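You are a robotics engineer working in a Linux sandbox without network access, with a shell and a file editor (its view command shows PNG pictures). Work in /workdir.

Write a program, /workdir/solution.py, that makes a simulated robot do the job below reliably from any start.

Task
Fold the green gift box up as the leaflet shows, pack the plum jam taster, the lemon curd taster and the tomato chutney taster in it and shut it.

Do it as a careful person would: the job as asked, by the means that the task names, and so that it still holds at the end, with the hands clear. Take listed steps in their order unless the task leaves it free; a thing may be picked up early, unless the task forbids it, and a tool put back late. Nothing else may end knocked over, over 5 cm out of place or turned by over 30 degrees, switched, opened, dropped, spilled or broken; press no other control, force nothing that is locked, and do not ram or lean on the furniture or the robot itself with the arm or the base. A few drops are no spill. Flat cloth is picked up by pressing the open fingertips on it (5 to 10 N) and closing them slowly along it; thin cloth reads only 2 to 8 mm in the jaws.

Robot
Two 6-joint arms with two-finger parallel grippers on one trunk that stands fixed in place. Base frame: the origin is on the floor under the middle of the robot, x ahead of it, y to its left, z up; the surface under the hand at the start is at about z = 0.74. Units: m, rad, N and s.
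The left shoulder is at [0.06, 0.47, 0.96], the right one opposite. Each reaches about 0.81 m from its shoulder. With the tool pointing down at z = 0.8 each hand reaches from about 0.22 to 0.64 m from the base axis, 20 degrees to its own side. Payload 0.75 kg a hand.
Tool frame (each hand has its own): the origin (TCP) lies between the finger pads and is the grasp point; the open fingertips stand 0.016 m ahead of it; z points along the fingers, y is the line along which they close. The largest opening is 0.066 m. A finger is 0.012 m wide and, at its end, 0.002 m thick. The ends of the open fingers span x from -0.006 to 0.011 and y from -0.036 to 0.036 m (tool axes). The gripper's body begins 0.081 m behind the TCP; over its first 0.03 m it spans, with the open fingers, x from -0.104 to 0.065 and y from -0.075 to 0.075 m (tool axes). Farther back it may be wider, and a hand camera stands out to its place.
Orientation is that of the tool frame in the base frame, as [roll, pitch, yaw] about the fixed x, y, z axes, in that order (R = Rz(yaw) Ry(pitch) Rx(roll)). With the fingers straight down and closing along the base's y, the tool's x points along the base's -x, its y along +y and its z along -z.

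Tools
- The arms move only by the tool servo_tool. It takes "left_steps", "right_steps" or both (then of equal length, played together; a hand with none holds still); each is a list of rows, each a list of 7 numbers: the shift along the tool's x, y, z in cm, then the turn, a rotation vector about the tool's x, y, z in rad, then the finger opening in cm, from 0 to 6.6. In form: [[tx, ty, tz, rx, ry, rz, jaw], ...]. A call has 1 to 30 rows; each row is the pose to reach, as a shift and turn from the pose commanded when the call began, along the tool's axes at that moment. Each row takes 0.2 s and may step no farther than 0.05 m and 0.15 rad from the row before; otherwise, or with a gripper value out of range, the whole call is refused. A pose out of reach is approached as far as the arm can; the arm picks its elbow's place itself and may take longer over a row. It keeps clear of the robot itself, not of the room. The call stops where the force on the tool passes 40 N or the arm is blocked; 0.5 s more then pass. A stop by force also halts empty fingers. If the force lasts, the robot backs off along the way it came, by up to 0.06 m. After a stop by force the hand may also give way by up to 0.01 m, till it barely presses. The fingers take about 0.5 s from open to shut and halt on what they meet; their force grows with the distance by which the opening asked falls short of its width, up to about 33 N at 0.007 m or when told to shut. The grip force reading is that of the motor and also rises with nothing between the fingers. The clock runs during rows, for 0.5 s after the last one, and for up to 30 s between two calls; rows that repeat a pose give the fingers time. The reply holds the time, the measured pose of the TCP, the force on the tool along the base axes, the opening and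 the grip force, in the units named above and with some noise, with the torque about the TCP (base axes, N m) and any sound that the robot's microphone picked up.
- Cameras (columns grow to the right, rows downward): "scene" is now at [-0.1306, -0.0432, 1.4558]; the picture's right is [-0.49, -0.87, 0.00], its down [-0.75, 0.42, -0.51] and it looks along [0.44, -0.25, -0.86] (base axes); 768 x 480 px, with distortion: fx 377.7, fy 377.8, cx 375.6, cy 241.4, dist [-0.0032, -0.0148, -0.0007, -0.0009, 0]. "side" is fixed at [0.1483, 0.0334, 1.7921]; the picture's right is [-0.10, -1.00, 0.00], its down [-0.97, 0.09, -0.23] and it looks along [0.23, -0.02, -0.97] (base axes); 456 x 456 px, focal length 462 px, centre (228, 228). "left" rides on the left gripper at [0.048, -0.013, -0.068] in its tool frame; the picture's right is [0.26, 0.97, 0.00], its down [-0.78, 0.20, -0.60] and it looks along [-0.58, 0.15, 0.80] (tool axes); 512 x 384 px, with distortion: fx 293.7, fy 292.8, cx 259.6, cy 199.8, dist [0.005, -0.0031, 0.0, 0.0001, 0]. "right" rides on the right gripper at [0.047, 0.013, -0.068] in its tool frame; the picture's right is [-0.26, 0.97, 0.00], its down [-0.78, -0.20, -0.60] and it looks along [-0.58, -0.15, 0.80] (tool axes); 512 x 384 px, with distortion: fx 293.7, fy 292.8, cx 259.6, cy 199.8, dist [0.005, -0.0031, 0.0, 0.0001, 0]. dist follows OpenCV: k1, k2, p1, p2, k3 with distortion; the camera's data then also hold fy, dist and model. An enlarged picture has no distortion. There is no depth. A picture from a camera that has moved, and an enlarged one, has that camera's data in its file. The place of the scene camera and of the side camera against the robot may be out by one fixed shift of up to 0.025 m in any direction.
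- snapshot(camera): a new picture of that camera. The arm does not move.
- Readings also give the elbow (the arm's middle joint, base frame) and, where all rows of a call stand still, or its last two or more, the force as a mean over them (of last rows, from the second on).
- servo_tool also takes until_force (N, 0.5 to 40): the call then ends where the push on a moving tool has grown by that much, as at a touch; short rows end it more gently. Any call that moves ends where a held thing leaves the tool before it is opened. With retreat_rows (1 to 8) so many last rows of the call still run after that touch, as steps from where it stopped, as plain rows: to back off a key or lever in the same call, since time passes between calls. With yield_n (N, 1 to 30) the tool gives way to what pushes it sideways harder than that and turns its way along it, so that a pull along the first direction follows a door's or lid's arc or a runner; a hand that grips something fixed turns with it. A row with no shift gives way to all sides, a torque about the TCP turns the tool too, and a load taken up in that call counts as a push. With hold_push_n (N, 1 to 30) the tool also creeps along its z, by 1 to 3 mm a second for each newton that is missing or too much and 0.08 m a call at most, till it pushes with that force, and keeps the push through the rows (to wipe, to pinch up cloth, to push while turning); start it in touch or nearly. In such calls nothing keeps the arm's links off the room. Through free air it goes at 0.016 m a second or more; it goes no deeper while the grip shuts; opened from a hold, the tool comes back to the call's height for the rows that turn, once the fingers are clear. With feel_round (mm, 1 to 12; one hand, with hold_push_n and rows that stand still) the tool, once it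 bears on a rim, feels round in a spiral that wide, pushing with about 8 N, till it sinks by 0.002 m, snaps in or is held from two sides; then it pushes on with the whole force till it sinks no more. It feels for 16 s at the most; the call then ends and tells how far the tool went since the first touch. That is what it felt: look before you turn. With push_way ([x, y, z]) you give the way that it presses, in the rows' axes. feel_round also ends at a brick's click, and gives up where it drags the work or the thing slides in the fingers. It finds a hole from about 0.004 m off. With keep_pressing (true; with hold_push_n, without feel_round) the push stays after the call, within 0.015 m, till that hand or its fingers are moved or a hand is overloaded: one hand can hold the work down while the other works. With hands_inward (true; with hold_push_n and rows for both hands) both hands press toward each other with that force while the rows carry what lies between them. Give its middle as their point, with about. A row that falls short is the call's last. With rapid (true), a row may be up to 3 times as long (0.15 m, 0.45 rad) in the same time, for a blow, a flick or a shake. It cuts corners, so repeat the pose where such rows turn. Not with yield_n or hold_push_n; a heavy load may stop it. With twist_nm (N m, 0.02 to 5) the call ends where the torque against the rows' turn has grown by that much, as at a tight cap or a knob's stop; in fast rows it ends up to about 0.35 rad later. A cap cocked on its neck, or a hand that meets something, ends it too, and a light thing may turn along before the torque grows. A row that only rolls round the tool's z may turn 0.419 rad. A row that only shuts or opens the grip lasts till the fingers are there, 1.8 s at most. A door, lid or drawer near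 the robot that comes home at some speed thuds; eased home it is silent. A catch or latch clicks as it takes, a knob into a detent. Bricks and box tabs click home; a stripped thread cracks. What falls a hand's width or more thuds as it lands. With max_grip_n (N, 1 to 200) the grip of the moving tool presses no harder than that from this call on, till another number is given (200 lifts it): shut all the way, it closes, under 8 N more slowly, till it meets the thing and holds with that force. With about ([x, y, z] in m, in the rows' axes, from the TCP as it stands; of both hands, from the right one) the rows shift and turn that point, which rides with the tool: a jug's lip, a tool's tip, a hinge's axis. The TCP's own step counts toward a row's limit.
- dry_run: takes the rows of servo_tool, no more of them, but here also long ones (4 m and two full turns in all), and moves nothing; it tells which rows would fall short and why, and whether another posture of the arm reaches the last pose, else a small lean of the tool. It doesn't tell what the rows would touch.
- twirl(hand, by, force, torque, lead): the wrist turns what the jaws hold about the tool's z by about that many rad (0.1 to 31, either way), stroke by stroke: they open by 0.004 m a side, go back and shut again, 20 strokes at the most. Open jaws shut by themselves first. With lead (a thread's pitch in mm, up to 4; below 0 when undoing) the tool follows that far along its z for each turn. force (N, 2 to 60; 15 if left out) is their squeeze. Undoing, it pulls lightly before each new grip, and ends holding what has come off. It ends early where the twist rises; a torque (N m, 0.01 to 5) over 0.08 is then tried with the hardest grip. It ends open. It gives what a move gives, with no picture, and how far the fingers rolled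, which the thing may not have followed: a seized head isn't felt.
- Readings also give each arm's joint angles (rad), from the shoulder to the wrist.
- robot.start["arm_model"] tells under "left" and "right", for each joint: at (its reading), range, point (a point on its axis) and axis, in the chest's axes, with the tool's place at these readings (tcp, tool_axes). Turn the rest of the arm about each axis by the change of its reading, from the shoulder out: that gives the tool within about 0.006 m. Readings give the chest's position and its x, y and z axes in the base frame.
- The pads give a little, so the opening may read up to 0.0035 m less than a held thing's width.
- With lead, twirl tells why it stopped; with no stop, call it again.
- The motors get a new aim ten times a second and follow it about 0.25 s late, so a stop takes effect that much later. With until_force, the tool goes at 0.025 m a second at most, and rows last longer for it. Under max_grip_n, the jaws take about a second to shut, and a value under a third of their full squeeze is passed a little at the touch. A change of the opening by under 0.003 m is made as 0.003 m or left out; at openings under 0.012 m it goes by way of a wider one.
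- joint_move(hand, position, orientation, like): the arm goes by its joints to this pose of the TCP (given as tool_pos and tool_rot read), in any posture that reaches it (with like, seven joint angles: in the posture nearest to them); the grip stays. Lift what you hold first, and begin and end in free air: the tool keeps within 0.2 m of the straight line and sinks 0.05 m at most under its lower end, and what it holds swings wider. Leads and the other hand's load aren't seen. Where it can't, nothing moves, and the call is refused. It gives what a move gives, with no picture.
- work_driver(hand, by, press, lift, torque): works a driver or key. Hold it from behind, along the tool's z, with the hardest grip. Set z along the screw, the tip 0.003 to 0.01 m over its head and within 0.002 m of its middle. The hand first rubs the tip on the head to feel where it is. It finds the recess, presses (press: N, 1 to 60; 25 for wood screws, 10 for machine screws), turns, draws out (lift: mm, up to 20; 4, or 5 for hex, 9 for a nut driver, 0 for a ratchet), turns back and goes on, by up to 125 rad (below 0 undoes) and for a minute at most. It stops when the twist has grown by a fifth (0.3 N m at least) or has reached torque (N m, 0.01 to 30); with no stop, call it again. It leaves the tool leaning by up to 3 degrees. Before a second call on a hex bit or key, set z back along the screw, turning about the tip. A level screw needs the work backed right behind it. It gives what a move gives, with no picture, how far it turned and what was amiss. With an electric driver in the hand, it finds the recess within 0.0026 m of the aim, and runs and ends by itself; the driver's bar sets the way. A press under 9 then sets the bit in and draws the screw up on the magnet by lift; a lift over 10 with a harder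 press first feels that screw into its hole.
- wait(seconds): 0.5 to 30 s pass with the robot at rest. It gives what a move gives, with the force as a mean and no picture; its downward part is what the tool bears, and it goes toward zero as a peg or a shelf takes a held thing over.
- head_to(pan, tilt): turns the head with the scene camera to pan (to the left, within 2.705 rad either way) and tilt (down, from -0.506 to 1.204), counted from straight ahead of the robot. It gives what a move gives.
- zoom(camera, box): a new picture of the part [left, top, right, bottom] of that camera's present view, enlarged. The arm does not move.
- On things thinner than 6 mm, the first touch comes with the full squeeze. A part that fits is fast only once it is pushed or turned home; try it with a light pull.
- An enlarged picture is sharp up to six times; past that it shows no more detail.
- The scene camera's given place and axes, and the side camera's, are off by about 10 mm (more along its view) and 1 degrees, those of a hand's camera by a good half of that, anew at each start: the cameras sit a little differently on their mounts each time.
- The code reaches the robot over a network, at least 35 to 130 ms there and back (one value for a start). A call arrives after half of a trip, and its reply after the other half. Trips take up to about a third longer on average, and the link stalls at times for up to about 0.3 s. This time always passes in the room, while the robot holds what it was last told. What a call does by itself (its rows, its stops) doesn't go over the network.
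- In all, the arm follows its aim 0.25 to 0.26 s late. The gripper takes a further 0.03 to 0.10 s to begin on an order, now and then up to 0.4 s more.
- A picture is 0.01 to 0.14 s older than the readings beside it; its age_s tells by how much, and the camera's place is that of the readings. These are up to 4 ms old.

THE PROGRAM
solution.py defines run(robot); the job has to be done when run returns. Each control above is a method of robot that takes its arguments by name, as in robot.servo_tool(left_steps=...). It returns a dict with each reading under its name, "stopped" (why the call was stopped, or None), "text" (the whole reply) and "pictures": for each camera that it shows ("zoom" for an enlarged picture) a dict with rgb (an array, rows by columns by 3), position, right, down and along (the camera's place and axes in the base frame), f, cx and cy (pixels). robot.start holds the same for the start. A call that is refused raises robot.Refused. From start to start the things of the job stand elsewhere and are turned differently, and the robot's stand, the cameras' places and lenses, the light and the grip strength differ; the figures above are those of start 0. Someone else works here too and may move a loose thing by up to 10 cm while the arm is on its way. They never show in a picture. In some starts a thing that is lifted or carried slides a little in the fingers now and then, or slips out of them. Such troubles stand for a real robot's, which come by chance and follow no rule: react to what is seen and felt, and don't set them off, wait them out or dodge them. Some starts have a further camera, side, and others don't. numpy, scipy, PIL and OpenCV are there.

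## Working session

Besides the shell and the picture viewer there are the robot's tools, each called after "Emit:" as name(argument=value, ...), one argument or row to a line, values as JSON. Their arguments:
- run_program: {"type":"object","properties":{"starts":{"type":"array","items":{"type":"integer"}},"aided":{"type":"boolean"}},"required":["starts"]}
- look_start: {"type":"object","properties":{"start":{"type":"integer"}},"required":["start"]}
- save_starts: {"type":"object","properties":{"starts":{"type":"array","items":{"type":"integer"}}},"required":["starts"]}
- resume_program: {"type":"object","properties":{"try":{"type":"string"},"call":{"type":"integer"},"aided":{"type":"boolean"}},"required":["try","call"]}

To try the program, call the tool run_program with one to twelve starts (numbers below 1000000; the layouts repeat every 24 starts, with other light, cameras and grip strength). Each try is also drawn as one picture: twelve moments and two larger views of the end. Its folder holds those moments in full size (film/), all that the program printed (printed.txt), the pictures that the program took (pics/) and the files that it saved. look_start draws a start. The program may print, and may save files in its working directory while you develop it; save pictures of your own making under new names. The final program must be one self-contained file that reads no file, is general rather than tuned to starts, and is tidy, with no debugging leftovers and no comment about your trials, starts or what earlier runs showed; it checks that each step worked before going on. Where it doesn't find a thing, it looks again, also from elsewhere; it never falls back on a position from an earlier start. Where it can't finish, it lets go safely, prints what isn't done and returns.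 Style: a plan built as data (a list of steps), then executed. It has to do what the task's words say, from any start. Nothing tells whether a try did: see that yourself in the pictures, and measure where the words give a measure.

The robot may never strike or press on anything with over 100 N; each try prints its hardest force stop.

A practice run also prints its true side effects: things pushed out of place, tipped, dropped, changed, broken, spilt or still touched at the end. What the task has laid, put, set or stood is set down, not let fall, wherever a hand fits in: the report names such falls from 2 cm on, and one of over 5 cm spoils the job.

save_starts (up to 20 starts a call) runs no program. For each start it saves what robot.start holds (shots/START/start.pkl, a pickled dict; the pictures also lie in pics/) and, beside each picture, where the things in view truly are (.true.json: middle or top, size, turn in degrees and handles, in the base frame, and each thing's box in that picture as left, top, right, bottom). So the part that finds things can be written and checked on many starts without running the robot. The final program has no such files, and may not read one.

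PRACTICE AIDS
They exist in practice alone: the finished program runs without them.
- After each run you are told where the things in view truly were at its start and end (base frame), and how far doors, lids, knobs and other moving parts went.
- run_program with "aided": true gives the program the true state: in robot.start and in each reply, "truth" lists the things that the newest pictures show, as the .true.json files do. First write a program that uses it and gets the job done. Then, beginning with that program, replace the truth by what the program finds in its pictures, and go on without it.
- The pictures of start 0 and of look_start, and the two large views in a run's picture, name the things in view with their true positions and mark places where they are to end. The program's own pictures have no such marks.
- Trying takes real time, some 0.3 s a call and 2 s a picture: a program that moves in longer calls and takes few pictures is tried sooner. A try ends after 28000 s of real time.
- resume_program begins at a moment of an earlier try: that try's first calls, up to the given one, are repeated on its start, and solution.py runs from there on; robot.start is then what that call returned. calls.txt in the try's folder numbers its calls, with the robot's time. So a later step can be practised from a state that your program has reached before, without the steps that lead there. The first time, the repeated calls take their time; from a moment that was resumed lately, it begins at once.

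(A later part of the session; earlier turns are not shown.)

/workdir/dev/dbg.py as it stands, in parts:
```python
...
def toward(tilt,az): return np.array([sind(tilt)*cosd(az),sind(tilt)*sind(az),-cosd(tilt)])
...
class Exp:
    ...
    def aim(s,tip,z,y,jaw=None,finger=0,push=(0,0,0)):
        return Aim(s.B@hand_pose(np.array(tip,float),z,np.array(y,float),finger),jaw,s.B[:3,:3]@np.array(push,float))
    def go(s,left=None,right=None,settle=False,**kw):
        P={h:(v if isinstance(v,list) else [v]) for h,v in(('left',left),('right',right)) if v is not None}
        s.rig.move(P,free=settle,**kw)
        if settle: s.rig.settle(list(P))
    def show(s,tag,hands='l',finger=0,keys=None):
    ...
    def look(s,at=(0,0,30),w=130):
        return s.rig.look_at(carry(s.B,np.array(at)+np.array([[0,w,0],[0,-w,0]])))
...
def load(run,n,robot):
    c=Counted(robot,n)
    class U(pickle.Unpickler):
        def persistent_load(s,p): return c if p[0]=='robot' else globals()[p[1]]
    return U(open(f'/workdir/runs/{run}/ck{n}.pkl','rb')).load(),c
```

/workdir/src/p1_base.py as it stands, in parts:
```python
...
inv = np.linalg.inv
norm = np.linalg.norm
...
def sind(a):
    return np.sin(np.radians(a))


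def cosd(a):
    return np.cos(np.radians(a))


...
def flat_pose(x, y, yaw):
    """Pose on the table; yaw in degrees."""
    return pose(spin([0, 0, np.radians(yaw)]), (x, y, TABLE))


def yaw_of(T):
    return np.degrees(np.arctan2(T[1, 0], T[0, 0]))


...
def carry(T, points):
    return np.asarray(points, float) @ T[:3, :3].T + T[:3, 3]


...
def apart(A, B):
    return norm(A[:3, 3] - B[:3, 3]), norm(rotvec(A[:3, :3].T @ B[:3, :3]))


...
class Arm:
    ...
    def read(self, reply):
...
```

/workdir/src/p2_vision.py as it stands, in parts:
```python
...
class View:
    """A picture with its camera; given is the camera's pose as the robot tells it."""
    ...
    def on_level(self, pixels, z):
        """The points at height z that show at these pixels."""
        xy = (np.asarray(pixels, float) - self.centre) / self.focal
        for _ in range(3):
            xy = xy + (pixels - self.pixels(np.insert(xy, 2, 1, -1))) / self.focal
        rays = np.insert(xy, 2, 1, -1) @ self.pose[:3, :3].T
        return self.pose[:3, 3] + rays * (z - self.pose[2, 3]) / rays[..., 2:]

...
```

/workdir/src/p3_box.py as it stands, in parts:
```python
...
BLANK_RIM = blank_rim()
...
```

```bash
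cd /workdir && cat src/p4_rig.py dev/dbg.py dev/e6.py dev/build.sh
```

```text
# ---------------------------------------------------------------- moving and looking

def hand_pose(tip, pointing, closing, finger=0.0):
    """Tool pose with the fingertips' middle at tip; with finger, the point that far along closing is at tip."""
    z = unit(pointing)
    y = unit(closing - z * np.dot(closing, z))
    R = np.c_[np.cross(y, z), y, z]
    return pose(R, tip - R @ (TIP + (0, finger, 0)))


def tip_of(T, finger=0.0):
    return carry(T, TIP + (0, finger, 0))


class Rig:
    """The robot with calibrated arms; poses are true poses in the base frame."""

    def __init__(self, robot):
        self.robot = robot
        self.arms = {name: Arm(name, robot.start) for name in HANDS}
        self.scene = View(robot.start["pictures"]["scene"])
        self.scene_error = np.eye(4)
        self.reply = robot.start

    def note(self, reply):
        self.reply = reply
        for arm in self.arms.values():
            arm.read(reply)
        return reply

    def look(self, hand):
        arm = self.arms[hand]
        view = View(self.robot.snapshot(camera=hand)["pictures"][hand])
        view.q, view.width, view.read_pose = arm.q, arm.width, arm.read_pose
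        view.pose = arm.pose @ arm.mount
        return view

    def look_around(self):
        self.scene = View(self.robot.snapshot(camera="scene")["pictures"]["scene"])
        self.scene.pose = self.scene.given @ self.scene_error
        return self.scene

    def look_at(self, points):
        """An enlarged picture of the scene camera that holds these points."""
        height, width = self.scene.rgb.shape[:2]
        pixels = self.scene.project(points)
        low, high = pixels.min(0), pixels.max(0)
        half = max((high - low)[0] / width, (high - low)[1] / height, 1 / 6) * np.array([width, height]) / 2
        half = np.minimum(half, (width / 2, height / 2))
        middle = np.clip((low + high) / 2, half, (width, height) - half)
        box = [float(c) for c in (*(middle - half), *(middle + half))]
        view = View(self.robot.zoom(camera="scene", box=box)["pictures"]["zoom"])
        view.pose = view.given @ self.scene_error
        return view

    def turn_head(self, point):
        offset = np.asarray(point) - (-120, 0, 1460)
        self.note(self.robot.head_to(pan=float(np.arctan2(offset[1], offset[0])),
                                     tilt=float(min(1.2, np.arctan2(-offset[2], norm(offset[:2]))))))
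        return self.look_around()

    def swing(self, hand, q):
        """Go to these joint angles by the joints."""
        arm = self.arms[hand]
        T = arm.chain(q)[0]
        self.note(self.robot.joint_move(
            hand=hand, position=list(T[:3, 3] / 1000), like=list(np.insert(q, 2, 0.0)),
            orientation=list(Rotation.from_matrix(T[:3, :3]).as_euler("xyz"))))
        arm.resume(None if self.reply["stopped"] else T)

    def plan_rows(self, paths, pace):
        """Cut the hands' paths into rows of (pose, joint angles, opening, push)."""
        rows = {hand: [] for hand in paths}
        state = {hand: (self.arms[hand].goal, self.arms[hand].want, self.arms[hand].jaw, self.arms[hand].push)
                 for hand in paths}
        for index in range(max(map(len, paths.values()))):
            targets = {hand: path[min(index, len(path) - 1)] for hand, path in paths.items()}
            gaps = [apart(state[hand][0], targets[hand].pose) for hand in paths]
            count = int(np.ceil(max(max(d / pace, a / min(0.11, pace / 100), 0.01) for d, a in gaps) - 1e-6))
            for hand, target in targets.items():
                T0, q, jaw0, push0 = state[hand]
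                jaw1 = jaw0 if target.jaw is None else target.jaw
                for t in np.arange(1, count + 1) / count:
                    T = blend(T0, target.pose, t)
                    before, q = q, self.arms[hand].reach(T, q)
                    if q is None or np.abs(q - before).max() > 0.45:
                        raise Failed(f"the {hand} hand can't get to {np.round(tip_of(T))}")
                    state[hand] = T, q, jaw0 + t * (jaw1 - jaw0), push0 + t * (target.push - push0)
                    rows[hand].append(state[hand])
        return rows

    def move(self, paths, pace=30.0, free=False, ease=0.001, **options):
        """Play the hands' paths (lists of Aim) together; pace is in mm a row."""
        rows = self.plan_rows(paths, pace)
        for first in range(0, len(next(iter(rows.values()))), 30):
            steps, before = {}, {}
            for hand in paths:
                arm = self.arms[hand]
                before[hand], origin, steps[hand + "_steps"] = arm.q, inv(arm.commanded), []
                for arm.goal, q, arm.jaw, arm.push in rows[hand][first:first + 30]:
                    arm.slip = np.clip(arm.slip + (q - arm.want) / ease, -1, 1)
                    arm.want, arm.aim = q, q + arm.lead(q, arm.slip, arm.push)
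                    arm.commanded = arm.chain(arm.aim)[0]
                    step = origin @ arm.commanded
                    steps[hand + "_steps"].append([*(step[:3, 3] / 10), *rotvec(step[:3, :3]), arm.jaw / 10])
            self.note(self.robot.servo_tool(**steps, **options))
            if self.reply["stopped"]:
                for hand in paths:
                    self.arms[hand].resume()
                raise Failed(f"a move was stopped: {self.reply['stopped']}")
            for hand in paths if free else ():
                self.arms[hand].learn(before[hand])

    def miss(self, hand):
        arm = self.arms[hand]
        return tip_of(arm.pose) - tip_of(arm.goal)

    def settle(self, hands, tolerance=1.0, tries=3):
        """Correct free hands till they are where they were sent."""
        for _ in range(tries):
            off = [hand for hand in hands if norm(self.miss(hand)) > tolerance]
            if not off:
                return
            for hand in off:
                arm = self.arms[hand]
                error = arm.want - arm.q
                arm.slip = np.where(np.abs(error) > 0.001, np.sign(error), 0.8 * arm.slip)
            self.move({hand: [Aim(self.arms[hand].goal)] for hand in off}, free=True)


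class Aim:
    """A pose to reach, with the opening (mm) and the force to press with (N, base axes)."""

    def __init__(self, pose, jaw=None, push=(0, 0, 0)):
        self.pose, self.jaw, self.push = pose, jaw, np.array(push, float)


import pickle
np.set_printoptions(linewidth=200, suppress=True, precision=1)
def short(n): return ''.join(w[0] for w in n.split()[3:])
def truth_box(reply):
    b=[t for t in reply['truth'] if t['name']=='green gift box'][0]
    return flat_pose(b['centre'][0]*1000,b['centre'][1]*1000,b['yaw']+90),b
def truth_angles(reply,keys=None):
    o={short(t['name']):round(t['now']) for t in reply.get('truth',[]) if 'now' in t}
    return ' '.join(f'{k}={v}' for k,v in sorted(o.items()) if (keys is None and v!=0) or (keys and k in keys))
def toward(tilt,az): return np.array([sind(tilt)*cosd(az),sind(tilt)*sind(az),-cosd(tilt)])
PARK={'left':np.array([-0.1,-0.35,1.9,0,1.55,-0.1]),'right':np.array([-0.1,-0.35,1.9,0,1.55,-0.1])}
class Exp:
    def __init__(s,robot,cal=True):
        s.rig=Rig(robot); s.robot=robot; s.B=truth_box(robot.start)[0]; s.log=[]
    def calibrate(s):
        rig=s.rig
        rig.turn_head(carry(s.B,(30,0,0)))
        views={h:[] for h in HANDS}
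        for h in HANDS: rig.swing(h,PARK[h])
        for h,sg in(('left',1),('right',-1)):
            arm=rig.arms[h]
            for tip,tilt,az,roll,jaw in [((-90,60,150),0,0,0,66),((-60,90,110),30,-90,40,66),((-60,110,110),40,-90,-30,66),((20,110,130),20,-120,80,66),((-90,40,120),15,-90,-30,40)]:
                T=s.B@hand_pose(np.array(tip)*(1,sg,1),toward(tilt,az*sg),np.array([0,1.,0]))@pose(spin([0,0,np.radians(roll*sg)]))
                rig.move({h:[Aim(T,jaw)]},pace=38,free=True)
                views[h].append(rig.look(h))
            rig.swing(h,PARK[h])
            arm.mount=fit_mount(views[h])
            for v in views[h]:
                _,v.rim=fit_blank(v,inv(v.read_pose@arm.mount)@s.B)
        B,res=calibrate(list(rig.arms.values()),views,s.B)
        print('cal',res,[len(v.rim[0]) for h in HANDS for v in views[h]],(inv(s.B)@B)[:3,3],yaw_of(B)-yaw_of(s.B))
        s.B=B
        for a in rig.arms.values(): a.read(rig.reply); a.goal=a.true_pose(a.want)
        v=rig.look_at(carry(B,BLANK_RIM[0])); T,_=fit_blank(v,inv(v.pose)@B); rig.scene_error=inv(v.given)@B@inv(T)
        rig.scene.pose=rig.scene.given@rig.scene_error
        pickle.dump(dict(B=B,se=rig.scene_error,arms={h:(a.offset,a.droop,a.mount,a.learnt) for h,a in rig.arms.items()}),open('cal.pkl','wb'))
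    def aim(s,tip,z,y,jaw=None,finger=0,push=(0,0,0)):
        return Aim(s.B@hand_pose(np.array(tip,float),z,np.array(y,float),finger),jaw,s.B[:3,:3]@np.array(push,float))
    def go(s,left=None,right=None,settle=False,**kw):
        P={h:(v if isinstance(v,list) else [v]) for h,v in(('left',left),('right',right)) if v is not None}
        s.rig.move(P,free=settle,**kw)
        if settle: s.rig.settle(list(P))
    def show(s,tag,hands='l',finger=0,keys=None):
        out=tag
        for h in HANDS:
            a=s.rig.arms[h]
            if h[0] in hands:
                out+=f" {h[0]} goal{np.round(tip_of(inv(s.B)@a.goal,finger)).astype(int)} at{tip_of(inv(s.B)@a.pose,finger)} F{np.round(s.B[:3,:3].T@a.force).astype(int)}"
                s.log.append(dict(tag=tag,h=h,q=a.q,aim=a.aim,want=a.want,slip=a.slip,push=a.push,F=a.force,M=s.rig.reply[h+'_ft_torque']))
        T,b=truth_box(s.rig.reply)
        print(out,'| box',np.round(carry(inv(s.B),np.array(b['centre'])*1000)).astype(int),round(yaw_of(T)-yaw_of(s.B)),b['tilt'],truth_angles(s.rig.reply,keys))
    def look(s,at=(0,0,30),w=130):
        return s.rig.look_at(carry(s.B,np.array(at)+np.array([[0,w,0],[0,-w,0]])))
class Counted:
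    def __init__(s,robot,n=0): s.__dict__.update(robot=robot,n=n)
    def __getattr__(s,k):
        v=getattr(s.robot,k)
        if k in('start','Refused'): return v
        def f(**kw):
            s.n+=1
            return v(**kw)
        return f
import sys, io
class _P(pickle.Pickler):
    def persistent_id(s,o):
        if isinstance(o,Counted): return ('robot',)
        if isinstance(o,type) and globals().get(o.__name__) is o: return ('cls',o.__name__)
        return None
def save(obj,robot,tag=''):
    with open(f'ck{robot.n}.pkl','wb') as f: _P(f).dump(obj)
    print('CK',robot.n,tag)
def load(run,n,robot):
    c=Counted(robot,n)
    class U(pickle.Unpickler):
        def persistent_load(s,p): return c if p[0]=='robot' else globals()[p[1]]
    return U(open(f'/workdir/runs/{run}/ck{n}.pkl','rb')).load(),c
def run(robot):
    d,robot=load('010_start0',32,robot)
    zr=toward(25,90)
    for f in((0,0,-10),(0,0,-20),(8,0,-20),(-8,0,-20),(0,8,-20),(0,-8,-20),(0,0,-20)):
        a=d.aim((15,-45,4),zr,(1,0,0),50,push=f); d.go(right=[a,a,a,a]); d.show(f'pin{f}','r')
    for tilt,F in((40,8),):
        zl=toward(tilt,-90)
        L=lambda v,z,f=0,fz=0,u=-85: d.aim((u,v,z),zl,(0,1,0),66,33,push=(0,-f,fz))
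        sh=lambda t: d.show(t,'l',33,['lfe','fw'])
        d.go(left=[L(150,50),L(150,10)],settle=True)
        d.go(left=L(146,3),settle=True); sh(f'above {tilt}')
        d.go(left=L(146,0,0,-3),pace=1); sh('down')
        d.go(left=L(141,0,F,-3),pace=1,ease=0.01); sh('in')
        for z in(2,4,6,8,10,12,14,17,20,25):
            d.go(left=L(141-z*z/100,z,F),pace=0.7,ease=0.01); sh(f'up')
        d.look((-85,135,5),40)
#!/bin/bash
cd /workdir; cat src/p[1-8]*.py dev/dbg.py dev/$1 > solution.py; python3 -c "import solution"
```

View /workdir/start0/pics/000_scene.png

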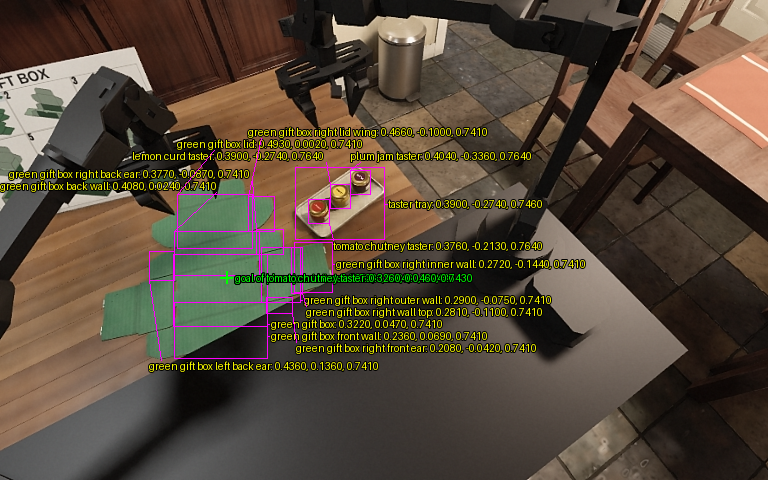

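View /workdir/start0/pics/000_side.png

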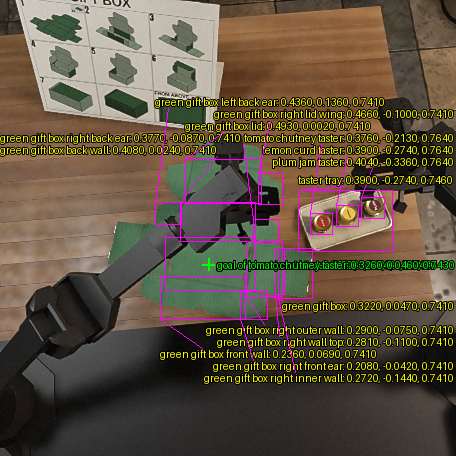

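```bash
cd /workdir && ls runs/010_start0 runs/010_start0/pics | head -80; cat shots/0/pics/*scene.true.json | head -150; ls pics; cat dev/e5.py dev/e4.py
```

```text
runs/010_start0:
cal.pkl
calls.txt
ck27.pkl
ck32.pkl
film
film.png
pics
printed.txt
solution.py

runs/010_start0/pics:
000_left.json
000_left.png
000_right.json
000_right.png
000_scene.json
000_scene.png
000_side.json
000_side.png
002_scene.json
002_scene.png
007_left.json
007_left.png
009_left.json
009_left.png
012_left.json
012_left.png
014_left.json
014_left.png
017_left.json
017_left.png
021_right.json
021_right.png
023_right.json
023_right.png
026_right.json
026_right.png
028_right.json
028_right.png
031_right.json
031_right.png
033_zoom.json
033_zoom.png
050_zoom.json
050_zoom.png
054_zoom.json
054_zoom.png
066_zoom.json
066_zoom.png
071_zoom.json
071_zoom.png
084_zoom.json
084_zoom.png
089_zoom.json
089_zoom.png
{"time_s": 0.0, "things": [{"name": "green gift box", "centre": [0.322, 0.047, 0.741], "size": [0.186, 0.113, 0.003], "yaw": -105.0, "tilt": 0, "foot_top_z": [0.74, 0.743], "box": [173, 254, 267, 326]}, {"name": "plum jam taster", "centre": [0.404, -0.336, 0.764], "size": [0.043, 0.043, 0.038], "yaw": 13.0, "tilt": 0, "foot_top_z": [0.745, 0.783], "box": [350, 170, 370, 194]}, {"name": "green gift box inside", "top": [0.326, 0.046, 0.743], "size": [0.142, 0.086], "yaw": -105.0}, {"name": "lemon curd taster", "centre": [0.39, -0.274, 0.764], "size": [0.043, 0.043, 0.038], "yaw": 13.0, "tilt": 0, "foot_top_z": [0.745, 0.783], "box": [330, 184, 350, 208]}, {"name": "tomato chutney taster", "centre": [0.376, -0.213, 0.764], "size": [0.043, 0.043, 0.038], "yaw": 13.0, "tilt": 0, "foot_top_z": [0.745, 0.783], "box": [308, 199, 329, 223]}, {"name": "green gift box back wall", "centre": [0.408, 0.024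, 0.741], "moves": "turns", "axis": [-0.25, -0.97, 0.0], "pivot": [0.377, 0.033, 0.741], "now": -0.0, "shut_open": [90.0, 0.0], "box": [174, 231, 259, 275]}, {"name": "green gift box right back ear", "centre": [0.377, -0.087, 0.741], "handles": [[0.369, -0.104, 0.741]], "moves": "turns", "axis": [-0.97, 0.25, 0.0], "pivot": [0.386, -0.063, 0.741], "now": 0.0, "shut_open": [90.0, 0.0], "box": [256, 229, 283, 254]}, {"name": "green gift box right outer wall", "centre": [0.29, -0.075, 0.741], "moves": "turns", "axis": [-0.97, 0.25, 0.0], "pivot": [0.298, -0.043, 0.741], "now": -0.0, "shut_open": [90.0, 0.0], "box": [261, 247, 300, 302]}, {"name": "taster tray", "centre": [0.39, -0.274, 0.746], "size": [0.11, 0.2, 0.012], "yaw": 13.0, "tilt": 0, "foot_top_z": [0.74, 0.752], "box": [295, 167, 384, 239]}, {"name": "green gift box right wall top", "centre": [0.281, -0.11, 0.741], "moves": "turns", "axis": [-0.97, 0.25, 0.0], "pivot": [0.282, -0.106, 0.741], "now": 0.0, "shut_open": [90.0, 0.0], "box": [291, 247, 302, 293]}, {"name": "green gift box front wall", "centre": [0.236, 0.069, 0.741], "moves": "turns", "axis": [0.25, 0.97, 0.0], "pivot": [0.267, 0.061, 0.741], "now": 0.0, "shut_open": [90.0, 0.0], "box": [174, 302, 267, 358]}, {"name": "green gift box lid", "centre": [0.493, 0.002, 0.741], "moves": "turns", "axis": [-0.25, -0.97, 0.0], "pivot": [0.439, 0.016, 0.741], "now": -0.0, "shut_open": [90.0, 0.0], "box": [177, 194, 252, 248]}, {"name": "green gift box right front ear", "centre": [0.208, -0.042, 0.741], "handles": [[0.207, -0.062, 0.741]], "moves": "turns", "axis": [-0.97, 0.25, 0.0], "pivot": [0.212, -0.017, 0.741], "now": -0.0, "shut_open": [90.0, 0.0], "box": [266, 297, 292, 313]}, {"name": "green gift box right lid wing", "centre": [0.466, -0.1, 0.741], "handles":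 [[0.471, -0.126, 0.741]], "moves": "turns", "axis": [-0.97, 0.25, 0.0], "pivot": [0.47, -0.077, 0.741], "now": 0.0, "shut_open": [90.0, 0.0], "box": [248, 196, 274, 231]}, {"name": "green gift box right inner wall", "centre": [0.272, -0.144, 0.741], "handles": [[0.266, -0.167, 0.741]], "moves": "turns", "axis": [-0.97, 0.25, 0.0], "pivot": [0.28, -0.113, 0.741], "now": 0.0, "shut_open": [90.0, 0.0], "box": [294, 242, 332, 292]}, {"name": "green gift box left back ear", "centre": [0.436, 0.136, 0.741], "handles": [[0.437, 0.156, 0.741]], "moves": "turns", "axis": [0.97, -0.25, 0.0], "pivot": [0.432, 0.111, 0.741], "now": 0.0, "shut_open": [90.0, 0.0], "box": [149, 251, 174, 280]}]}a.png
b.png
blank_raw.png
m0.png
m1.png
m2.png
m3.png
def run(robot):
    robot=Counted(robot)
    d=Exp(robot); d.calibrate(); save(d,robot,'cal')
    zr=toward(25,90)
    R=lambda z,f=0: d.aim((15,-45,z),zr,(1,0,0),50,push=(0,0,-f))
    d.go(right=[R(120),R(12)],settle=True)
    d.go(right=[R(5),R(4,22)],pace=3); d.show('pin','r'); save(d,robot,'pin')
    for tilt,F in((40,3),(60,3),(60,8)):
        zl=toward(tilt,-90)
        L=lambda v,z,f=0,u=-85: d.aim((u,v,z),zl,(0,1,0),66,33,push=(0,-f,0))
        sh=lambda t: d.show(t,'l',33,['lfe','fw'])
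        d.go(left=[L(150,50),L(150,10)],settle=True)
        d.go(left=L(149,2),settle=True); sh(f'above {tilt}')
        d.go(left=[L(146,1),L(143,1),L(143,1,F)],pace=1); sh('in')
        d.look((-85,135,5),40)
        for z in(2,3,4,6,8,11):
            d.go(left=L(143-z*z/100,z,F),pace=0.5); sh(f'up')
            if z in(4,): d.look((-85,135,5),40)
        d.go(left=L(150,20))
def run(robot):
    d=Exp(robot); d.calibrate()
    try: exp(d)
    finally: pickle.dump(dict(log=d.log,start={k:v for k,v in robot.start.items() if k!='pictures'}),open('log.pkl','wb'))
def exp(d):
    zr=toward(25,90)
    R=lambda z,f=0: d.aim((15,-45,z),zr,(1,0,0),50,push=(0,0,-f))
    d.go(right=[R(120),R(12)],settle=True); d.show('above','r')
    for z,f in((6,0),(3,0),(3,4),(3,8),(3,12),(3,16)): d.go(right=R(z,f)); d.show(f'pin{f}','r')
    zl=toward(40,-90)
    L=lambda v,z,f=0,u=-85: d.aim((u,v,z),zl,(0,1,0),66,33,push=(0,-f,0))
    sh=lambda t: d.show(t,'l',33)
    d.go(left=[L(150,100),L(150,10)],settle=True); sh('above')
    for z in(4,2,1,0): d.go(left=L(150,z)); sh('down')
    d.look((-60,100,20),100)
    for v,f in((145,0),(142,0),(141,3),(141,6)): d.go(left=L(v,1,f),pace=3); sh('in')
    for a in(5,10,15,20,30,45,60):
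        d.go(left=L(90+51*cosd(a),1+51*sind(a),5),pace=3); sh(f'arc{a}')
        if a in(15,45): d.look((-60,100,20),100)
```

```bash
cd /workdir && python3 - <<'E'
import re
s=open('src/p4_rig.py').read()
s=s.replace("""            gaps = [apart(state[hand][0], targets[hand].pose) for hand in paths]
            count = int(np.ceil(max(max(d / pace, a / min(0.11, pace / 100), 0.01) for d, a in gaps) - 1e-6))
""","""            gaps = [(*apart(state[hand][0], targets[hand].pose), norm(targets[hand].push - state[hand][3]))
                    for hand in paths]
            count = int(np.ceil(max(max(d / pace, a / min(0.1, pace / 100), f / 6, 0.01) for d, a, f in gaps) - 1e-6))
""")
open('src/p4_rig.py','w').write(s)
E
dev/build.sh e6.py
```

```text
(no output)
```

Emit:
resume_program(
  try="010_start0",
  call=32,
  aided=true,
)

```text
start 0: the program ran to its end; ended at 91 s after 27 calls; force stops 0; side effects: gift is still touched; picture: runs/012_start0/film.png
truly, at the start (base frame, m): green gift box middle [0.322, 0.047, 0.741], turned -105.0 degrees; plum jam taster middle [0.404, -0.336, 0.764], turned 13.0 degrees; green gift box inside top [0.326, 0.046, 0.743], turned -105.0 degrees; lemon curd taster middle [0.39, -0.274, 0.764], turned 13.0 degrees; tomato chutney taster middle [0.376, -0.213, 0.764], turned 13.0 degrees; green gift box back wall middle [0.408, 0.024, 0.741], turned to -0.0 degrees (shut 90.0, open 0.0); green gift box right back ear middle [0.377, -0.087, 0.741], turned to 0.0 degrees (shut 90.0, open 0.0); green gift box right outer wall middle [0.29, -0.075, 0.741], turned to -0.0 degrees (shut 90.0, open 0.0); taster tray middle [0.39, -0.274, 0.746], turned 13.0 degrees; green gift box right wall top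 middle [0.281, -0.11, 0.741], turned to 0.0 degrees (shut 90.0, open 0.0); green gift box front wall middle [0.236, 0.069, 0.741], turned to 0.0 degrees (shut 90.0, open 0.0); green gift box lid middle [0.493, 0.002, 0.741], turned to -0.0 degrees (shut 90.0, open 0.0); green gift box right front ear middle [0.208, -0.042, 0.741], turned to -0.0 degrees (shut 90.0, open 0.0); green gift box right lid wing middle [0.466, -0.1, 0.741], turned to 0.0 degrees (shut 90.0, open 0.0); green gift box right inner wall middle [0.272, -0.144, 0.741], turned to 0.0 degrees (shut 90.0, open 0.0); green gift box left back ear middle [0.436, 0.136, 0.741], turned to 0.0 degrees (shut 90.0, open 0.0)
truly, at the end (base frame, m): green gift box middle [0.316, 0.051, 0.741], turned -104.0 degrees; plum jam taster middle [0.405, -0.337, 0.764], turned 13.0 degrees; green gift box inside top [0.32, 0.05, 0.743], turned -104.0 degrees; lemon curd taster middle [0.391, -0.275, 0.764], turned 13.0 degrees; tomato chutney taster middle [0.377, -0.214, 0.764], turned 13.0 degrees; green gift box left front ear middle [0.259, 0.184, 0.742], turned to -0.0 degrees (shut 90.0, open 0.0); green gift box right outer wall middle [0.285, -0.071, 0.742], turned to 0.0 degrees (shut 90.0, open 0.0); green gift box right back ear middle [0.372, -0.082, 0.742], turned to 0.0 degrees (shut 90.0, open 0.0); green gift box back wall middle [0.402, 0.029, 0.742], turned to 0.0 degrees (shut 90.0, open 0.0); green gift box right wall top middle [0.276, -0.106, 0.742], turned to -0.0 degrees (shut 90.0, open 0.0); green gift box left outer wall middle [0.347, 0.173, 0.742], turned to 0.1 degrees (shut 90.0, open 0.0); green gift box right front ear middle [0.203, -0.039, 0.742], turned to 0.0 degrees (shut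 90.0, open 0.0); green gift box front wall middle [0.23, 0.073, 0.742], turned to 0.0 degrees (shut 90.0, open 0.0); green gift box left wall top middle [0.356, 0.208, 0.742], turned to 0.0 degrees (shut 90.0, open 0.0); green gift box right inner wall middle [0.267, -0.14, 0.742], turned to 0.0 degrees (shut 90.0, open 0.0); green gift box left inner wall middle [0.364, 0.242, 0.742], turned to 0.0 degrees (shut 90.0, open 0.0)
truly, parts that move: green gift box back wall turns from 90 (shut) to 0 (open) degrees: -0 at the start, -0 to -0 on the way, 0 at the end; green gift box right back ear turns from 90 (shut) to 0 (open) degrees: 0 at the start, 0 to 0 on the way, 0 at the end; green gift box right outer wall turns from 90 (shut) to 0 (open) degrees: -0 at the start, -0 to -0 on the way, 0 at the end; green gift box right wall top turns from 90 (shut) to 0 (open) degrees: 0 at the start, 0 to 0 on the way, -0 at the end; green gift box front wall turns from 90 (shut) to 0 (open) degrees: 0 at the start, 0 to 0.2 on the way, 0 at the end; green gift box lid turns from 90 (shut) to 0 (open) degrees: -0 at the start, -0 to -0 on the way, 0 at the end; green gift box right front ear turns from 90 (shut) to 0 (open) degrees: -0 at the start, -0 to -0 on the way, 0 at the end; green gift box right lid wing turns from 90 (shut) to 0 (open) degrees: 0 at the start, 0 to 0 on the way, 0 at the end
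pin(0, 0, -10) r goal[ 15 -45   4] at[ 12.6 -44.9   4.4] F[ 0  1 10] | box [ 2 -1  1] 0 0 
pin(0, 0, -20) r goal[ 15 -45   4] at[ 12.3 -45.2   4.2] F[ 1  3 17] | box [ 2 -1  1] 0 0 
pin(8, 0, -20) r goal[ 15 -45   4] at[ 20.8 -47.6   3.9] F[-8  2 19] | box [ 8 -3  1] 0 0 
pin(-8, 0, -20) r goal[ 15 -45   4] at[  4.7 -45.    4.4] F[11 -3 24] | box [-5  0  1] 0 0 
pin(0, 8, -20) r goal[ 15 -45   4] at[  5.  -42.9   4.2] F[-1 -9 22] | box [-6  3  1] 0 0 
pin(0, -8, -20) r goal[ 15 -45   4] at[  5.  -45.3   4. ] F[-3  6 23] | box [-5  1  1] 0 0 
pin(0, 0, -20) r goal[ 15 -45   4] at[  5.  -44.9   4.1] F[-3 -5 24] | box [-5  1  1] 0 0 
above 40 l goal[-85 146   3] at[-86.7 146.2   2.8] F[-1  0  0] | box [-5  1  1] 0 0 fw=0 lfe=0
down l goal[-85 146   0] at[-85.3 146.8   1.1] F[-4  5 14] | box [-5  1  1] 0 0 fw=0 lfe=0
in l goal[-85 141   0] at[-84.7 142.4   1.6] F[-4 19 13] | box [-5  1  1] 0 0 fw=0 lfe=0
up l goal[-85 141   2] at[-84.6 142.4   1.6] F[-2 17  3] | box [-5  1  1] 0 0 fw=0 lfe=0
up l goal[-85 141   4] at[-85.3 142.1   1.5] F[-2 18 -4] | box [-5  1  1] 1 0 fw=0 lfe=0
up l goal[-85 141   6] at[-85.6 141.7   4. ] F[-2 16 -3] | box [-5  1  1] 1 0 fw=0 lfe=3
up l goal[-85 140   8] at[-84.4 141.3   7. ] F[-1 15 -2] | box [-5  1  1] 1 0 fw=0 lfe=6
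up l goal[-85 140  10] at[-83.6 140.4  10. ] F[-1 15 -2] | box [-5  1  1] 1 0 fw=0 lfe=9
up l goal[-85 140  12] at[-94.1 119.4  17.7] F[ 0  0 -3] | box [-5  1  1] 1 0 fw=0 lfe=0
up l goal[-85 139  14] at[-93.  118.8  19.9] F[-1  1 -2] | box [-5  1  1] 1 0 fw=0 lfe=0
up l goal[-85 138  17] at[-92.4 118.   22.1] F[ 0  1 -2] | box [-5  1  1] 1 0 fw=0 lfe=0
up l goal[-85 137  20] at[-92.4 116.3  25.3] F[ 0  0 -3] | box [-5  1  1] 1 0 fw=0 lfe=0
up l goal[-85 135  25] at[-92.6 115.4  30.5] F[ 0  0 -3] | box [-5  1  1] 1 0 fw=0 lfe=0
```

```bash
cd /workdir && sed -i "s/round(t\['now'\]) for t/round(t['now'],1) for t/; s/if (keys is None and v!=0)/if (keys is None and abs(v)>=0.5)/" dev/dbg.py && cat > dev/e7.py <<'E'
def run(robot):
    d,robot=load('010_start0',32,robot)
    for u,t0,t1,down,F in((-85,8,8,8,6),(85,8,35,8,6)):
        def L(r,al,tilt,f=0,fz=0,h=0):
            tip=(u,90+r*cosd(al)-(h-1.5)*sind(al),1.5+r*sind(al)+(h-1.5)*cosd(al))
            return d.aim(tip,toward(tilt,-90),(0,1,0),66,33,push=(0,-f*cosd(al),-f*sind(al)-fz))
        sh=lambda t: d.show(t,'l',33)
        d.go(left=[L(57,0,t0,h=80),L(57,0,t0,h=10)],settle=True)
        d.go(left=L(57,0,t0,0,down),pace=3); sh('down')
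        d.go(left=[L(51,0,t0,F+down,down),L(51,0,t0,F,down)],pace=3); sh('in')
        for al in(6,12,20,30,45,60):
            d.go(left=L(51,al,t0+(t1-t0)*min(1,al/20),F),pace=3,ease=0.005); sh(f'up{al}')
            if al==20: d.look((u,135,15),50)
        d.go(left=[L(51,60,t1),L(90,30,t1),L(90,0,t1,h=90)]); sh('off')
E
dev/build.sh e7.py
```

```text
(no output)
```

Emit:
resume_program(
  try="010_start0",
  call=32,
  aided=true,
)

```text
start 0: the program ran to its end; ended at 91 s after 26 calls; force stops 0; side effects: gift is still touched; picture: runs/013_start0/film.png
truly, at the start (base frame, m): green gift box middle [0.322, 0.047, 0.741], turned -105.0 degrees; plum jam taster middle [0.404, -0.336, 0.764], turned 13.0 degrees; green gift box inside top [0.326, 0.046, 0.743], turned -105.0 degrees; lemon curd taster middle [0.39, -0.274, 0.764], turned 13.0 degrees; tomato chutney taster middle [0.376, -0.213, 0.764], turned 13.0 degrees; green gift box back wall middle [0.408, 0.024, 0.741], turned to -0.0 degrees (shut 90.0, open 0.0); green gift box right back ear middle [0.377, -0.087, 0.741], turned to 0.0 degrees (shut 90.0, open 0.0); green gift box right outer wall middle [0.29, -0.075, 0.741], turned to -0.0 degrees (shut 90.0, open 0.0); taster tray middle [0.39, -0.274, 0.746], turned 13.0 degrees; green gift box right wall top middle [0.281, -0.11, 0.741], turned to 0.0 degrees (shut 90.0, open 0.0); green gift box front wall middle [0.236, 0.069, 0.741], turned to 0.0 degrees (shut 90.0, open 0.0); green gift box lid middle [0.493, 0.002, 0.741], turned to -0.0 degrees (shut 90.0, open 0.0); green gift box right front ear middle [0.208, -0.042, 0.741], turned to -0.0 degrees (shut 90.0, open 0.0); green gift box right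 lid wing middle [0.466, -0.1, 0.741], turned to 0.0 degrees (shut 90.0, open 0.0); green gift box right inner wall middle [0.272, -0.144, 0.741], turned to 0.0 degrees (shut 90.0, open 0.0); green gift box left back ear middle [0.436, 0.136, 0.741], turned to 0.0 degrees (shut 90.0, open 0.0)
truly, at the end (base frame, m): green gift box middle [0.322, 0.044, 0.741], turned -105.0 degrees; plum jam taster middle [0.404, -0.336, 0.764], turned 13.0 degrees; green gift box inside top [0.326, 0.043, 0.743], turned -105.0 degrees; lemon curd taster middle [0.39, -0.274, 0.764], turned 13.0 degrees; tomato chutney taster middle [0.376, -0.213, 0.764], turned 13.0 degrees; green gift box right outer wall middle [0.289, -0.078, 0.742], turned to 0.0 degrees (shut 90.0, open 0.0); green gift box back wall middle [0.408, 0.021, 0.741], turned to 0.0 degrees (shut 90.0, open 0.0); green gift box right back ear middle [0.376, -0.09, 0.742], turned to 0.0 degrees (shut 90.0, open 0.0); green gift box right wall top middle [0.279, -0.112, 0.742], turned to -0.0 degrees (shut 90.0, open 0.0); green gift box front wall middle [0.236, 0.067, 0.742], turned to 0.0 degrees (shut 90.0, open 0.0); green gift box right front ear middle [0.207, -0.044, 0.742], turned to 0.0 degrees (shut 90.0, open 0.0); green gift box left back ear middle [0.436, 0.132, 0.743], turned to 3.7 degrees (shut 90.0, open 0.0); green gift box right inner wall middle [0.27, -0.146, 0.742], turned to -0.0 degrees (shut 90.0, open 0.0); green gift box left wall top middle [0.364, 0.2, 0.742], turned to 0.0 degrees (shut 90.0, open 0.0); green gift box left inner wall middle [0.373, 0.234, 0.742], turned to -0.0 degrees (shut 90.0, open 0.0); green gift box left outer wall middle [0.355, 0.166, 0.742], turned to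 0.0 degrees (shut 90.0, open 0.0)
truly, parts that move: green gift box back wall turns from 90 (shut) to 0 (open) degrees: -0 at the start, -0 to -0 on the way, 0 at the end; green gift box right back ear turns from 90 (shut) to 0 (open) degrees: 0 at the start, 0 to 0 on the way, 0 at the end; green gift box right outer wall turns from 90 (shut) to 0 (open) degrees: -0 at the start, -0 to -0 on the way, 0 at the end; green gift box right wall top turns from 90 (shut) to 0 (open) degrees: 0 at the start, 0 to 0 on the way, -0 at the end; green gift box front wall turns from 90 (shut) to 0 (open) degrees: 0 at the start, 0 to 0 on the way, 0 at the end; green gift box lid turns from 90 (shut) to 0 (open) degrees: -0 at the start, -0 to -0 on the way, 0 at the end; green gift box right front ear turns from 90 (shut) to 0 (open) degrees: -0 at the start, -0 to -0 on the way, 0 at the end; green gift box right lid wing turns from 90 (shut) to 0 (open) degrees: 0 at the start, 0 to 0 on the way, 0 at the end
down l goal[-85 147   0] at[-87.6 148.9   0.5] F[-3  2 14] | box [ 2 -1  1] 0 0 
in l goal[-85 141   0] at[-87.7 142.5   0.4] F[-5 13 17] | box [ 2 -1  1] 0 0 
up6 l goal[-85 141   5] at[-89.9 138.    4.6] F[-3  9 -3] | box [ 1 -3  1] 1 0 lfe=3.8
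up12 l goal[-85 140  11] at[-90.1 137.6  10.3] F[-3  8 -2] | box [ 1 -3  1] 1 0 lfe=10.4
up20 l goal[-85 138  18] at[-90.  136.1  16.1] F[-1  8 -2] | box [ 1 -3  1] 1 0 lfe=17.2
up30 l goal[-85 135  26] at[-89.8 133.1  24.3] F[-4  9  0] | box [ 1 -3  1] 1 0 lfe=26.8
up45 l goal[-85 127  37] at[-90.  127.2  33.9] F[-3  7  1] | box [ 1 -3  1] 1 0 lfe=39.2
up60 l goal[-85 117  45] at[-89.7 117.   43.6] F[-4  4  2] | box [ 1 -3  1] 1 0 lfe=54.8
off l goal[-85 180  90] at[-82.7 179.3  91.4] F[ 0  0 -2] | box [ 1 -3  1] 1 0 lfe=23.7
down l goal[ 85 147   0] at[ 82.1 148.    0.3] F[-3  1 10] | box [ 1 -3  1] 1 0 
in l goal[ 85 141   0] at[ 81.6 139.4   0.6] F[-9 14 15] | box [ 1 -3  1] 1 0 
up6 l goal[ 85 141   5] at[ 82.7 137.8   2. ] F[ 5  8 -2] | box [ 1 -4  1] 0 0 lbe=1.9
up12 l goal[ 85 140  11] at[ 83.4 136.8   8.3] F[ 3  7 -2] | box [ 1 -4  1] 0 0 lbe=8.6
up20 l goal[ 85 138  18] at[ 85.  134.2  17.4] F[ 6  6 -1] | box [ 2 -4  1] 0 0 lbe=18.8
up30 l goal[ 85 135  26] at[ 72.1 110.6  23.4] F[ 1  0 -2] | box [ 2 -4  1] 0 0 lbe=3.7
up45 l goal[ 85 127  37] at[ 74.3 108.4  32.2] F[-1  0 -2] | box [ 2 -4  1] 0 0 lbe=3.7
up60 l goal[ 85 117  45] at[ 75.7 105.8  37.7] F[ 0  1 -2] | box [ 2 -4  1] 0 0 lbe=3.7
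off l goal[ 85 180  90] at[ 87.5 179.2  90. ] F[ 0  0 -2] | box [ 2 -4  1] 0 0 lbe=3.7
```

```bash
cd /workdir && cat dev/util.py | head -40; cat dev/mont.py; python3 - <<'E'
import pickle,cv2,numpy as np
s=pickle.load(open('shots/0/start.pkl','rb'))
a=s['pictures']['scene']['rgb'];b=s['pictures']['side']['rgb']
H=480
out=np.zeros((480,768+456,3),np.uint8); out[:,:768]=a; out[:456,768:]=b
out=(255*(out/255.)**0.6).astype(np.uint8)
cv2.imwrite('pics/a.png',out[...,::-1])
E
```

```text
import json, numpy as np, cv2
from PIL import Image
from scipy.spatial.transform import Rotation as Rot
def load(path):
    p=json.load(open(path.replace('.png','.json')))
    for k in ('position','right','down','along','dist'):
        if k in p: p[k]=np.array(p[k],float)
    p['rgb']=np.array(Image.open(path).convert('RGB')); return p
def proj(p,X):
    d=np.asarray(X,float)-p['position']; z=d@p['along']; x=(d@p['right'])/z; y=(d@p['down'])/z
    if 'dist' in p:
        k1,k2,p1,p2,k3=p['dist']; r2=x*x+y*y; g=1+k1*r2+k2*r2*r2
        x,y=x*g+2*p1*x*y+p2*(r2+2*x*x), y*g+p1*(r2+2*y*y)+2*p2*x*y
    return np.stack([p['cx']+p['f']*x,p['cy']+p.get('fy',p['f'])*y],-1)
def rectify(p,o,ex,ey,xr,yr,s=4,grid=10):
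    xs=np.arange(xr[0],xr[1],1/s); ys=np.arange(yr[1],yr[0],-1/s)
    X=np.asarray(o)+(xs[None,:,None]*np.asarray(ex)+ys[:,None,None]*np.asarray(ey))/1000
    u=proj(p,X).astype(np.float32)
    im=cv2.remap(p['rgb'],u[...,0],u[...,1],cv2.INTER_CUBIC)
    if grid:
        ov=im.copy()
        for x in range(int(np.ceil(xr[0]/grid))*grid,int(xr[1]),grid):
            c=int((x-xr[0])*s); cv2.line(ov,(c,0),(c,im.shape[0]),(255,255,255) if x else (255,0,0),1)
        for y in range(int(np.ceil(yr[0]/grid))*grid,int(yr[1]),grid):
            c=int((yr[1]-y)*s); cv2.line(ov,(0,c),(im.shape[1],c),(255,255,255) if y else (255,0,0),1)
        im=cv2.addWeighted(im,0.75,ov,0.25,0)
        for x in range(int(np.ceil(xr[0]/grid/2))*grid*2,int(xr[1]),grid*2): cv2.putText(im,str(x),(int((x-xr[0])*s)-8,12),0,0.35,(255,255,0))
        for y in range(int(np.ceil(yr[0]/grid/2))*grid*2,int(yr[1]),grid*2): cv2.putText(im,str(y),(2,int((yr[1]-y)*s)+4),0,0.35,(255,255,0))
    return im
import sys
from PIL import Image, ImageDraw
import numpy as np
def mont(out, files, cols=2, w=None):
    ims=[Image.open(f).convert('RGB') for f in files]
    if w: ims=[i.resize((w,int(i.height*w/i.width)),Image.LANCZOS) for i in ims]
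    W=max(i.width for i in ims); H=max(i.height for i in ims)
    rows=(len(ims)+cols-1)//cols
    M=Image.new('RGB',(W*cols,H*rows))
    for k,(i,f) in enumerate(zip(ims,files)):
        M.paste(i,((k%cols)*W,(k//cols)*H))
        d=ImageDraw.Draw(M); d.rectangle([(k%cols)*W,(k//cols)*H,(k%cols)*W+7*len(f.split('/')[-1]),(k//cols)*H+12],fill='black'); d.text(((k%cols)*W+2,(k//cols)*H),f.split('/')[-1],fill='yellow')
    M.save(out)
if __name__=='__main__':
    mont(sys.argv[1],sys.argv[4:],int(sys.argv[2]),int(sys.argv[3]) or None)
```

View /workdir/pics/a.png

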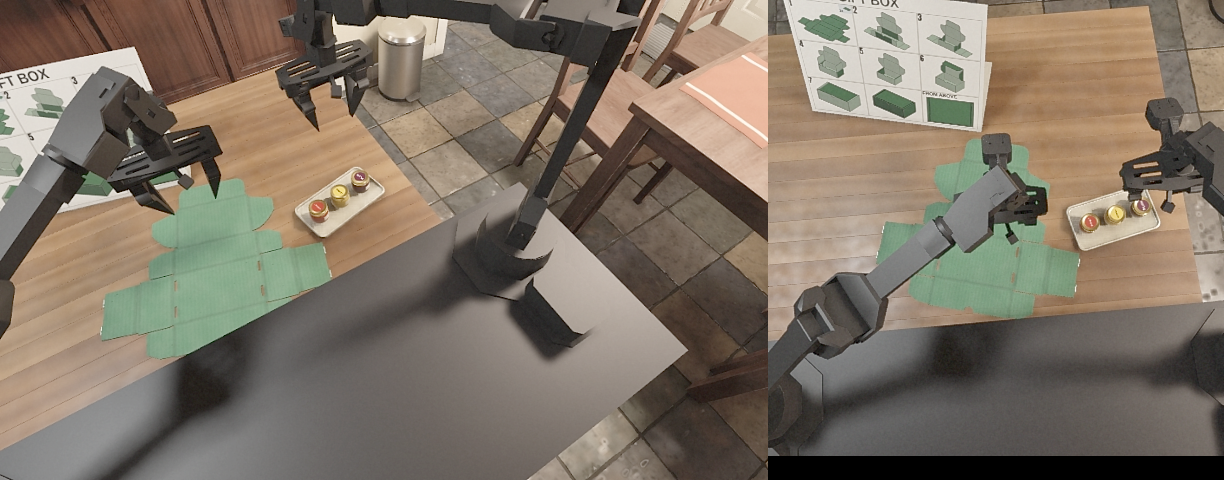

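```bash
cd /workdir && python3 - <<'E'
import pickle,cv2,numpy as np
exec(''.join(open(f'src/{f}').read() for f in('p1_base.py','p2_vision.py')))
np.set_printoptions(precision=0,suppress=True)
s=pickle.load(open('shots/0/start.pkl','rb'))
a=View(s['pictures']['scene']);b=View(s['pictures']['side'])
for z in(740,780,820,840,860,880,900):
    print(z,a.on_level(np.array([[0,450.],[260,317],[520,182],[687,350]]),z)[:,:2].ravel(),b.on_level(np.array([[0,341.],[436,302]]),z)[:,:2].ravel())
E
```

```text
740 [ 193.  506.  200.   32.  212. -640. -263. -650.] [ 191.  536.  183. -442.]
780 [ 175.  476.  181.   28.  193. -607. -255. -616.] [ 189.  517.  182. -423.]
820 [ 156.  445.  163.   23.  173. -573. -248. -582.] [ 187.  498.  181. -405.]
840 [ 147.  430.  153.   21.  164. -557. -244. -565.] [ 187.  489.  180. -396.]
860 [ 138.  414.  144.   19.  154. -540. -241. -548.] [ 186.  479.  179. -387.]
880 [ 129.  399.  135.   17.  145. -523. -237. -531.] [ 185.  469.  179. -378.]
900 [ 120.  383.  126.   15.  135. -507. -233. -514.] [ 184.  460.  178. -369.]
```

```bash
cd /workdir && ls runs/013_start0/film && python3 - <<'E'
import pickle,cv2,numpy as np,json
exec(''.join(open(f'src/{f}').read() for f in('p1_base.py','p2_vision.py','p3_box.py')))
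np.set_printoptions(precision=0,suppress=True)
for k in range(24):
    t=json.load(open(f'shots/{k}/pics/000_scene.true.json'))['things']
    b=[x for x in t if x['name']=='green gift box'][0]; tr=[x for x in t if x['name']=='taster tray']
    B=flat_pose(b['centre'][0]*1000,b['centre'][1]*1000,b['yaw']+90)
    P=carry(B,BLANK_RIM[0])
    print(k,B[:2,3],round(yaw_of(B)),'xmin',round(P[:,0].min()),'ymin',round(P[:,1].min()),'tray',[(x['centre'][:2],x['yaw']) for x in tr], carry(inv(B),np.array(tr[0]['centre'])*1000)[:2] if tr else '')
E
```

```text
00_54s.png
01_59s.png
02_59s.png
03_65s.png
04_70s.png
05_70s.png
06_76s.png
07_76s.png
08_81s.png
09_88s.png
10_88s.png
11_91s.png
0 [322.  47.] -15 xmin 180 ymin -185 tray [([0.39, -0.274], 13.0)] [ 149. -292.]
1 [363. 147.] 32 xmin 200 ymin -71 tray [] 
2 [369.  -8.] -30 xmin 210 ymin -229 tray [([0.341, -0.323], 73.0)] [ 133. -287.]
3 [287.  39.] 11 xmin 151 ymin -193 tray [] 
4 [352. 186.] 6 xmin 223 ymin -45 tray [([0.42, -0.236], -140.0)] [  24. -427.]
5 [329. 187.] 24 xmin 175 ymin -40 tray [] 
6 [403. 189.] 28 xmin 245 ymin -34 tray [] 
7 [297. 111.] 10 xmin 162 ymin -121 tray [([0.392, -0.228], 160.0)] [  35. -350.]
8 [367.  19.] -38 xmin 188 ymin -214 tray [([0.357, -0.322], -131.0)] [ 202. -275.]
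9 [268. 207.] -14 xmin 127 ymin -25 tray [([0.398, -0.225], -89.0)] [ 231. -388.]
10 [320. 215.] 29 xmin 161 ymin -7 tray [([0.287, -0.143], -23.0)] [-202. -297.]
11 [306. 100.] 33 xmin 141 ymin -117 tray [([0.405, -0.233], 82.0)] [ -98. -333.]
12 [297. 208.] -6 xmin 168 ymin -23 tray [([0.3, -0.177], 77.0)] [  43. -383.]
13 [348. 190.] -16 xmin 204 ymin -42 tray [([0.318, -0.158], -61.0)] [  67. -343.]
14 [360. 194.] -19 xmin 212 ymin -36 tray [([0.44, -0.187], -128.0)] [ 200. -334.]
15 [275.  -5.] -26 xmin 119 ymin -230 tray [] 
16 [287. 163.] -10 xmin 152 ymin -69 tray [] 
17 [381. 233.] -2 xmin 258 ymin 5 tray [([0.476, -0.147], 13.0)] [ 108. -376.]
18 [302.  93.] 13 xmin 162 ymin -139 tray [([0.337, -0.302], -102.0)] [ -55. -393.]
19 [388. 267.] 22 xmin 236 ymin 38 tray [] 
20 [320. 133.] 18 xmin 173 ymin -98 tray [([0.347, -0.274], 71.0)] [-100. -395.]
21 [374. 273.] -16 xmin 230 ymin 41 tray [([0.423, -0.145], 3.0)] [ 162. -388.]
22 [342. 209.] 6 xmin 213 ymin -22 tray [([0.393, -0.226], 102.0)] [   5. -438.]
23 [353.  77.] 16 xmin 209 ymin -155 tray [] 
```

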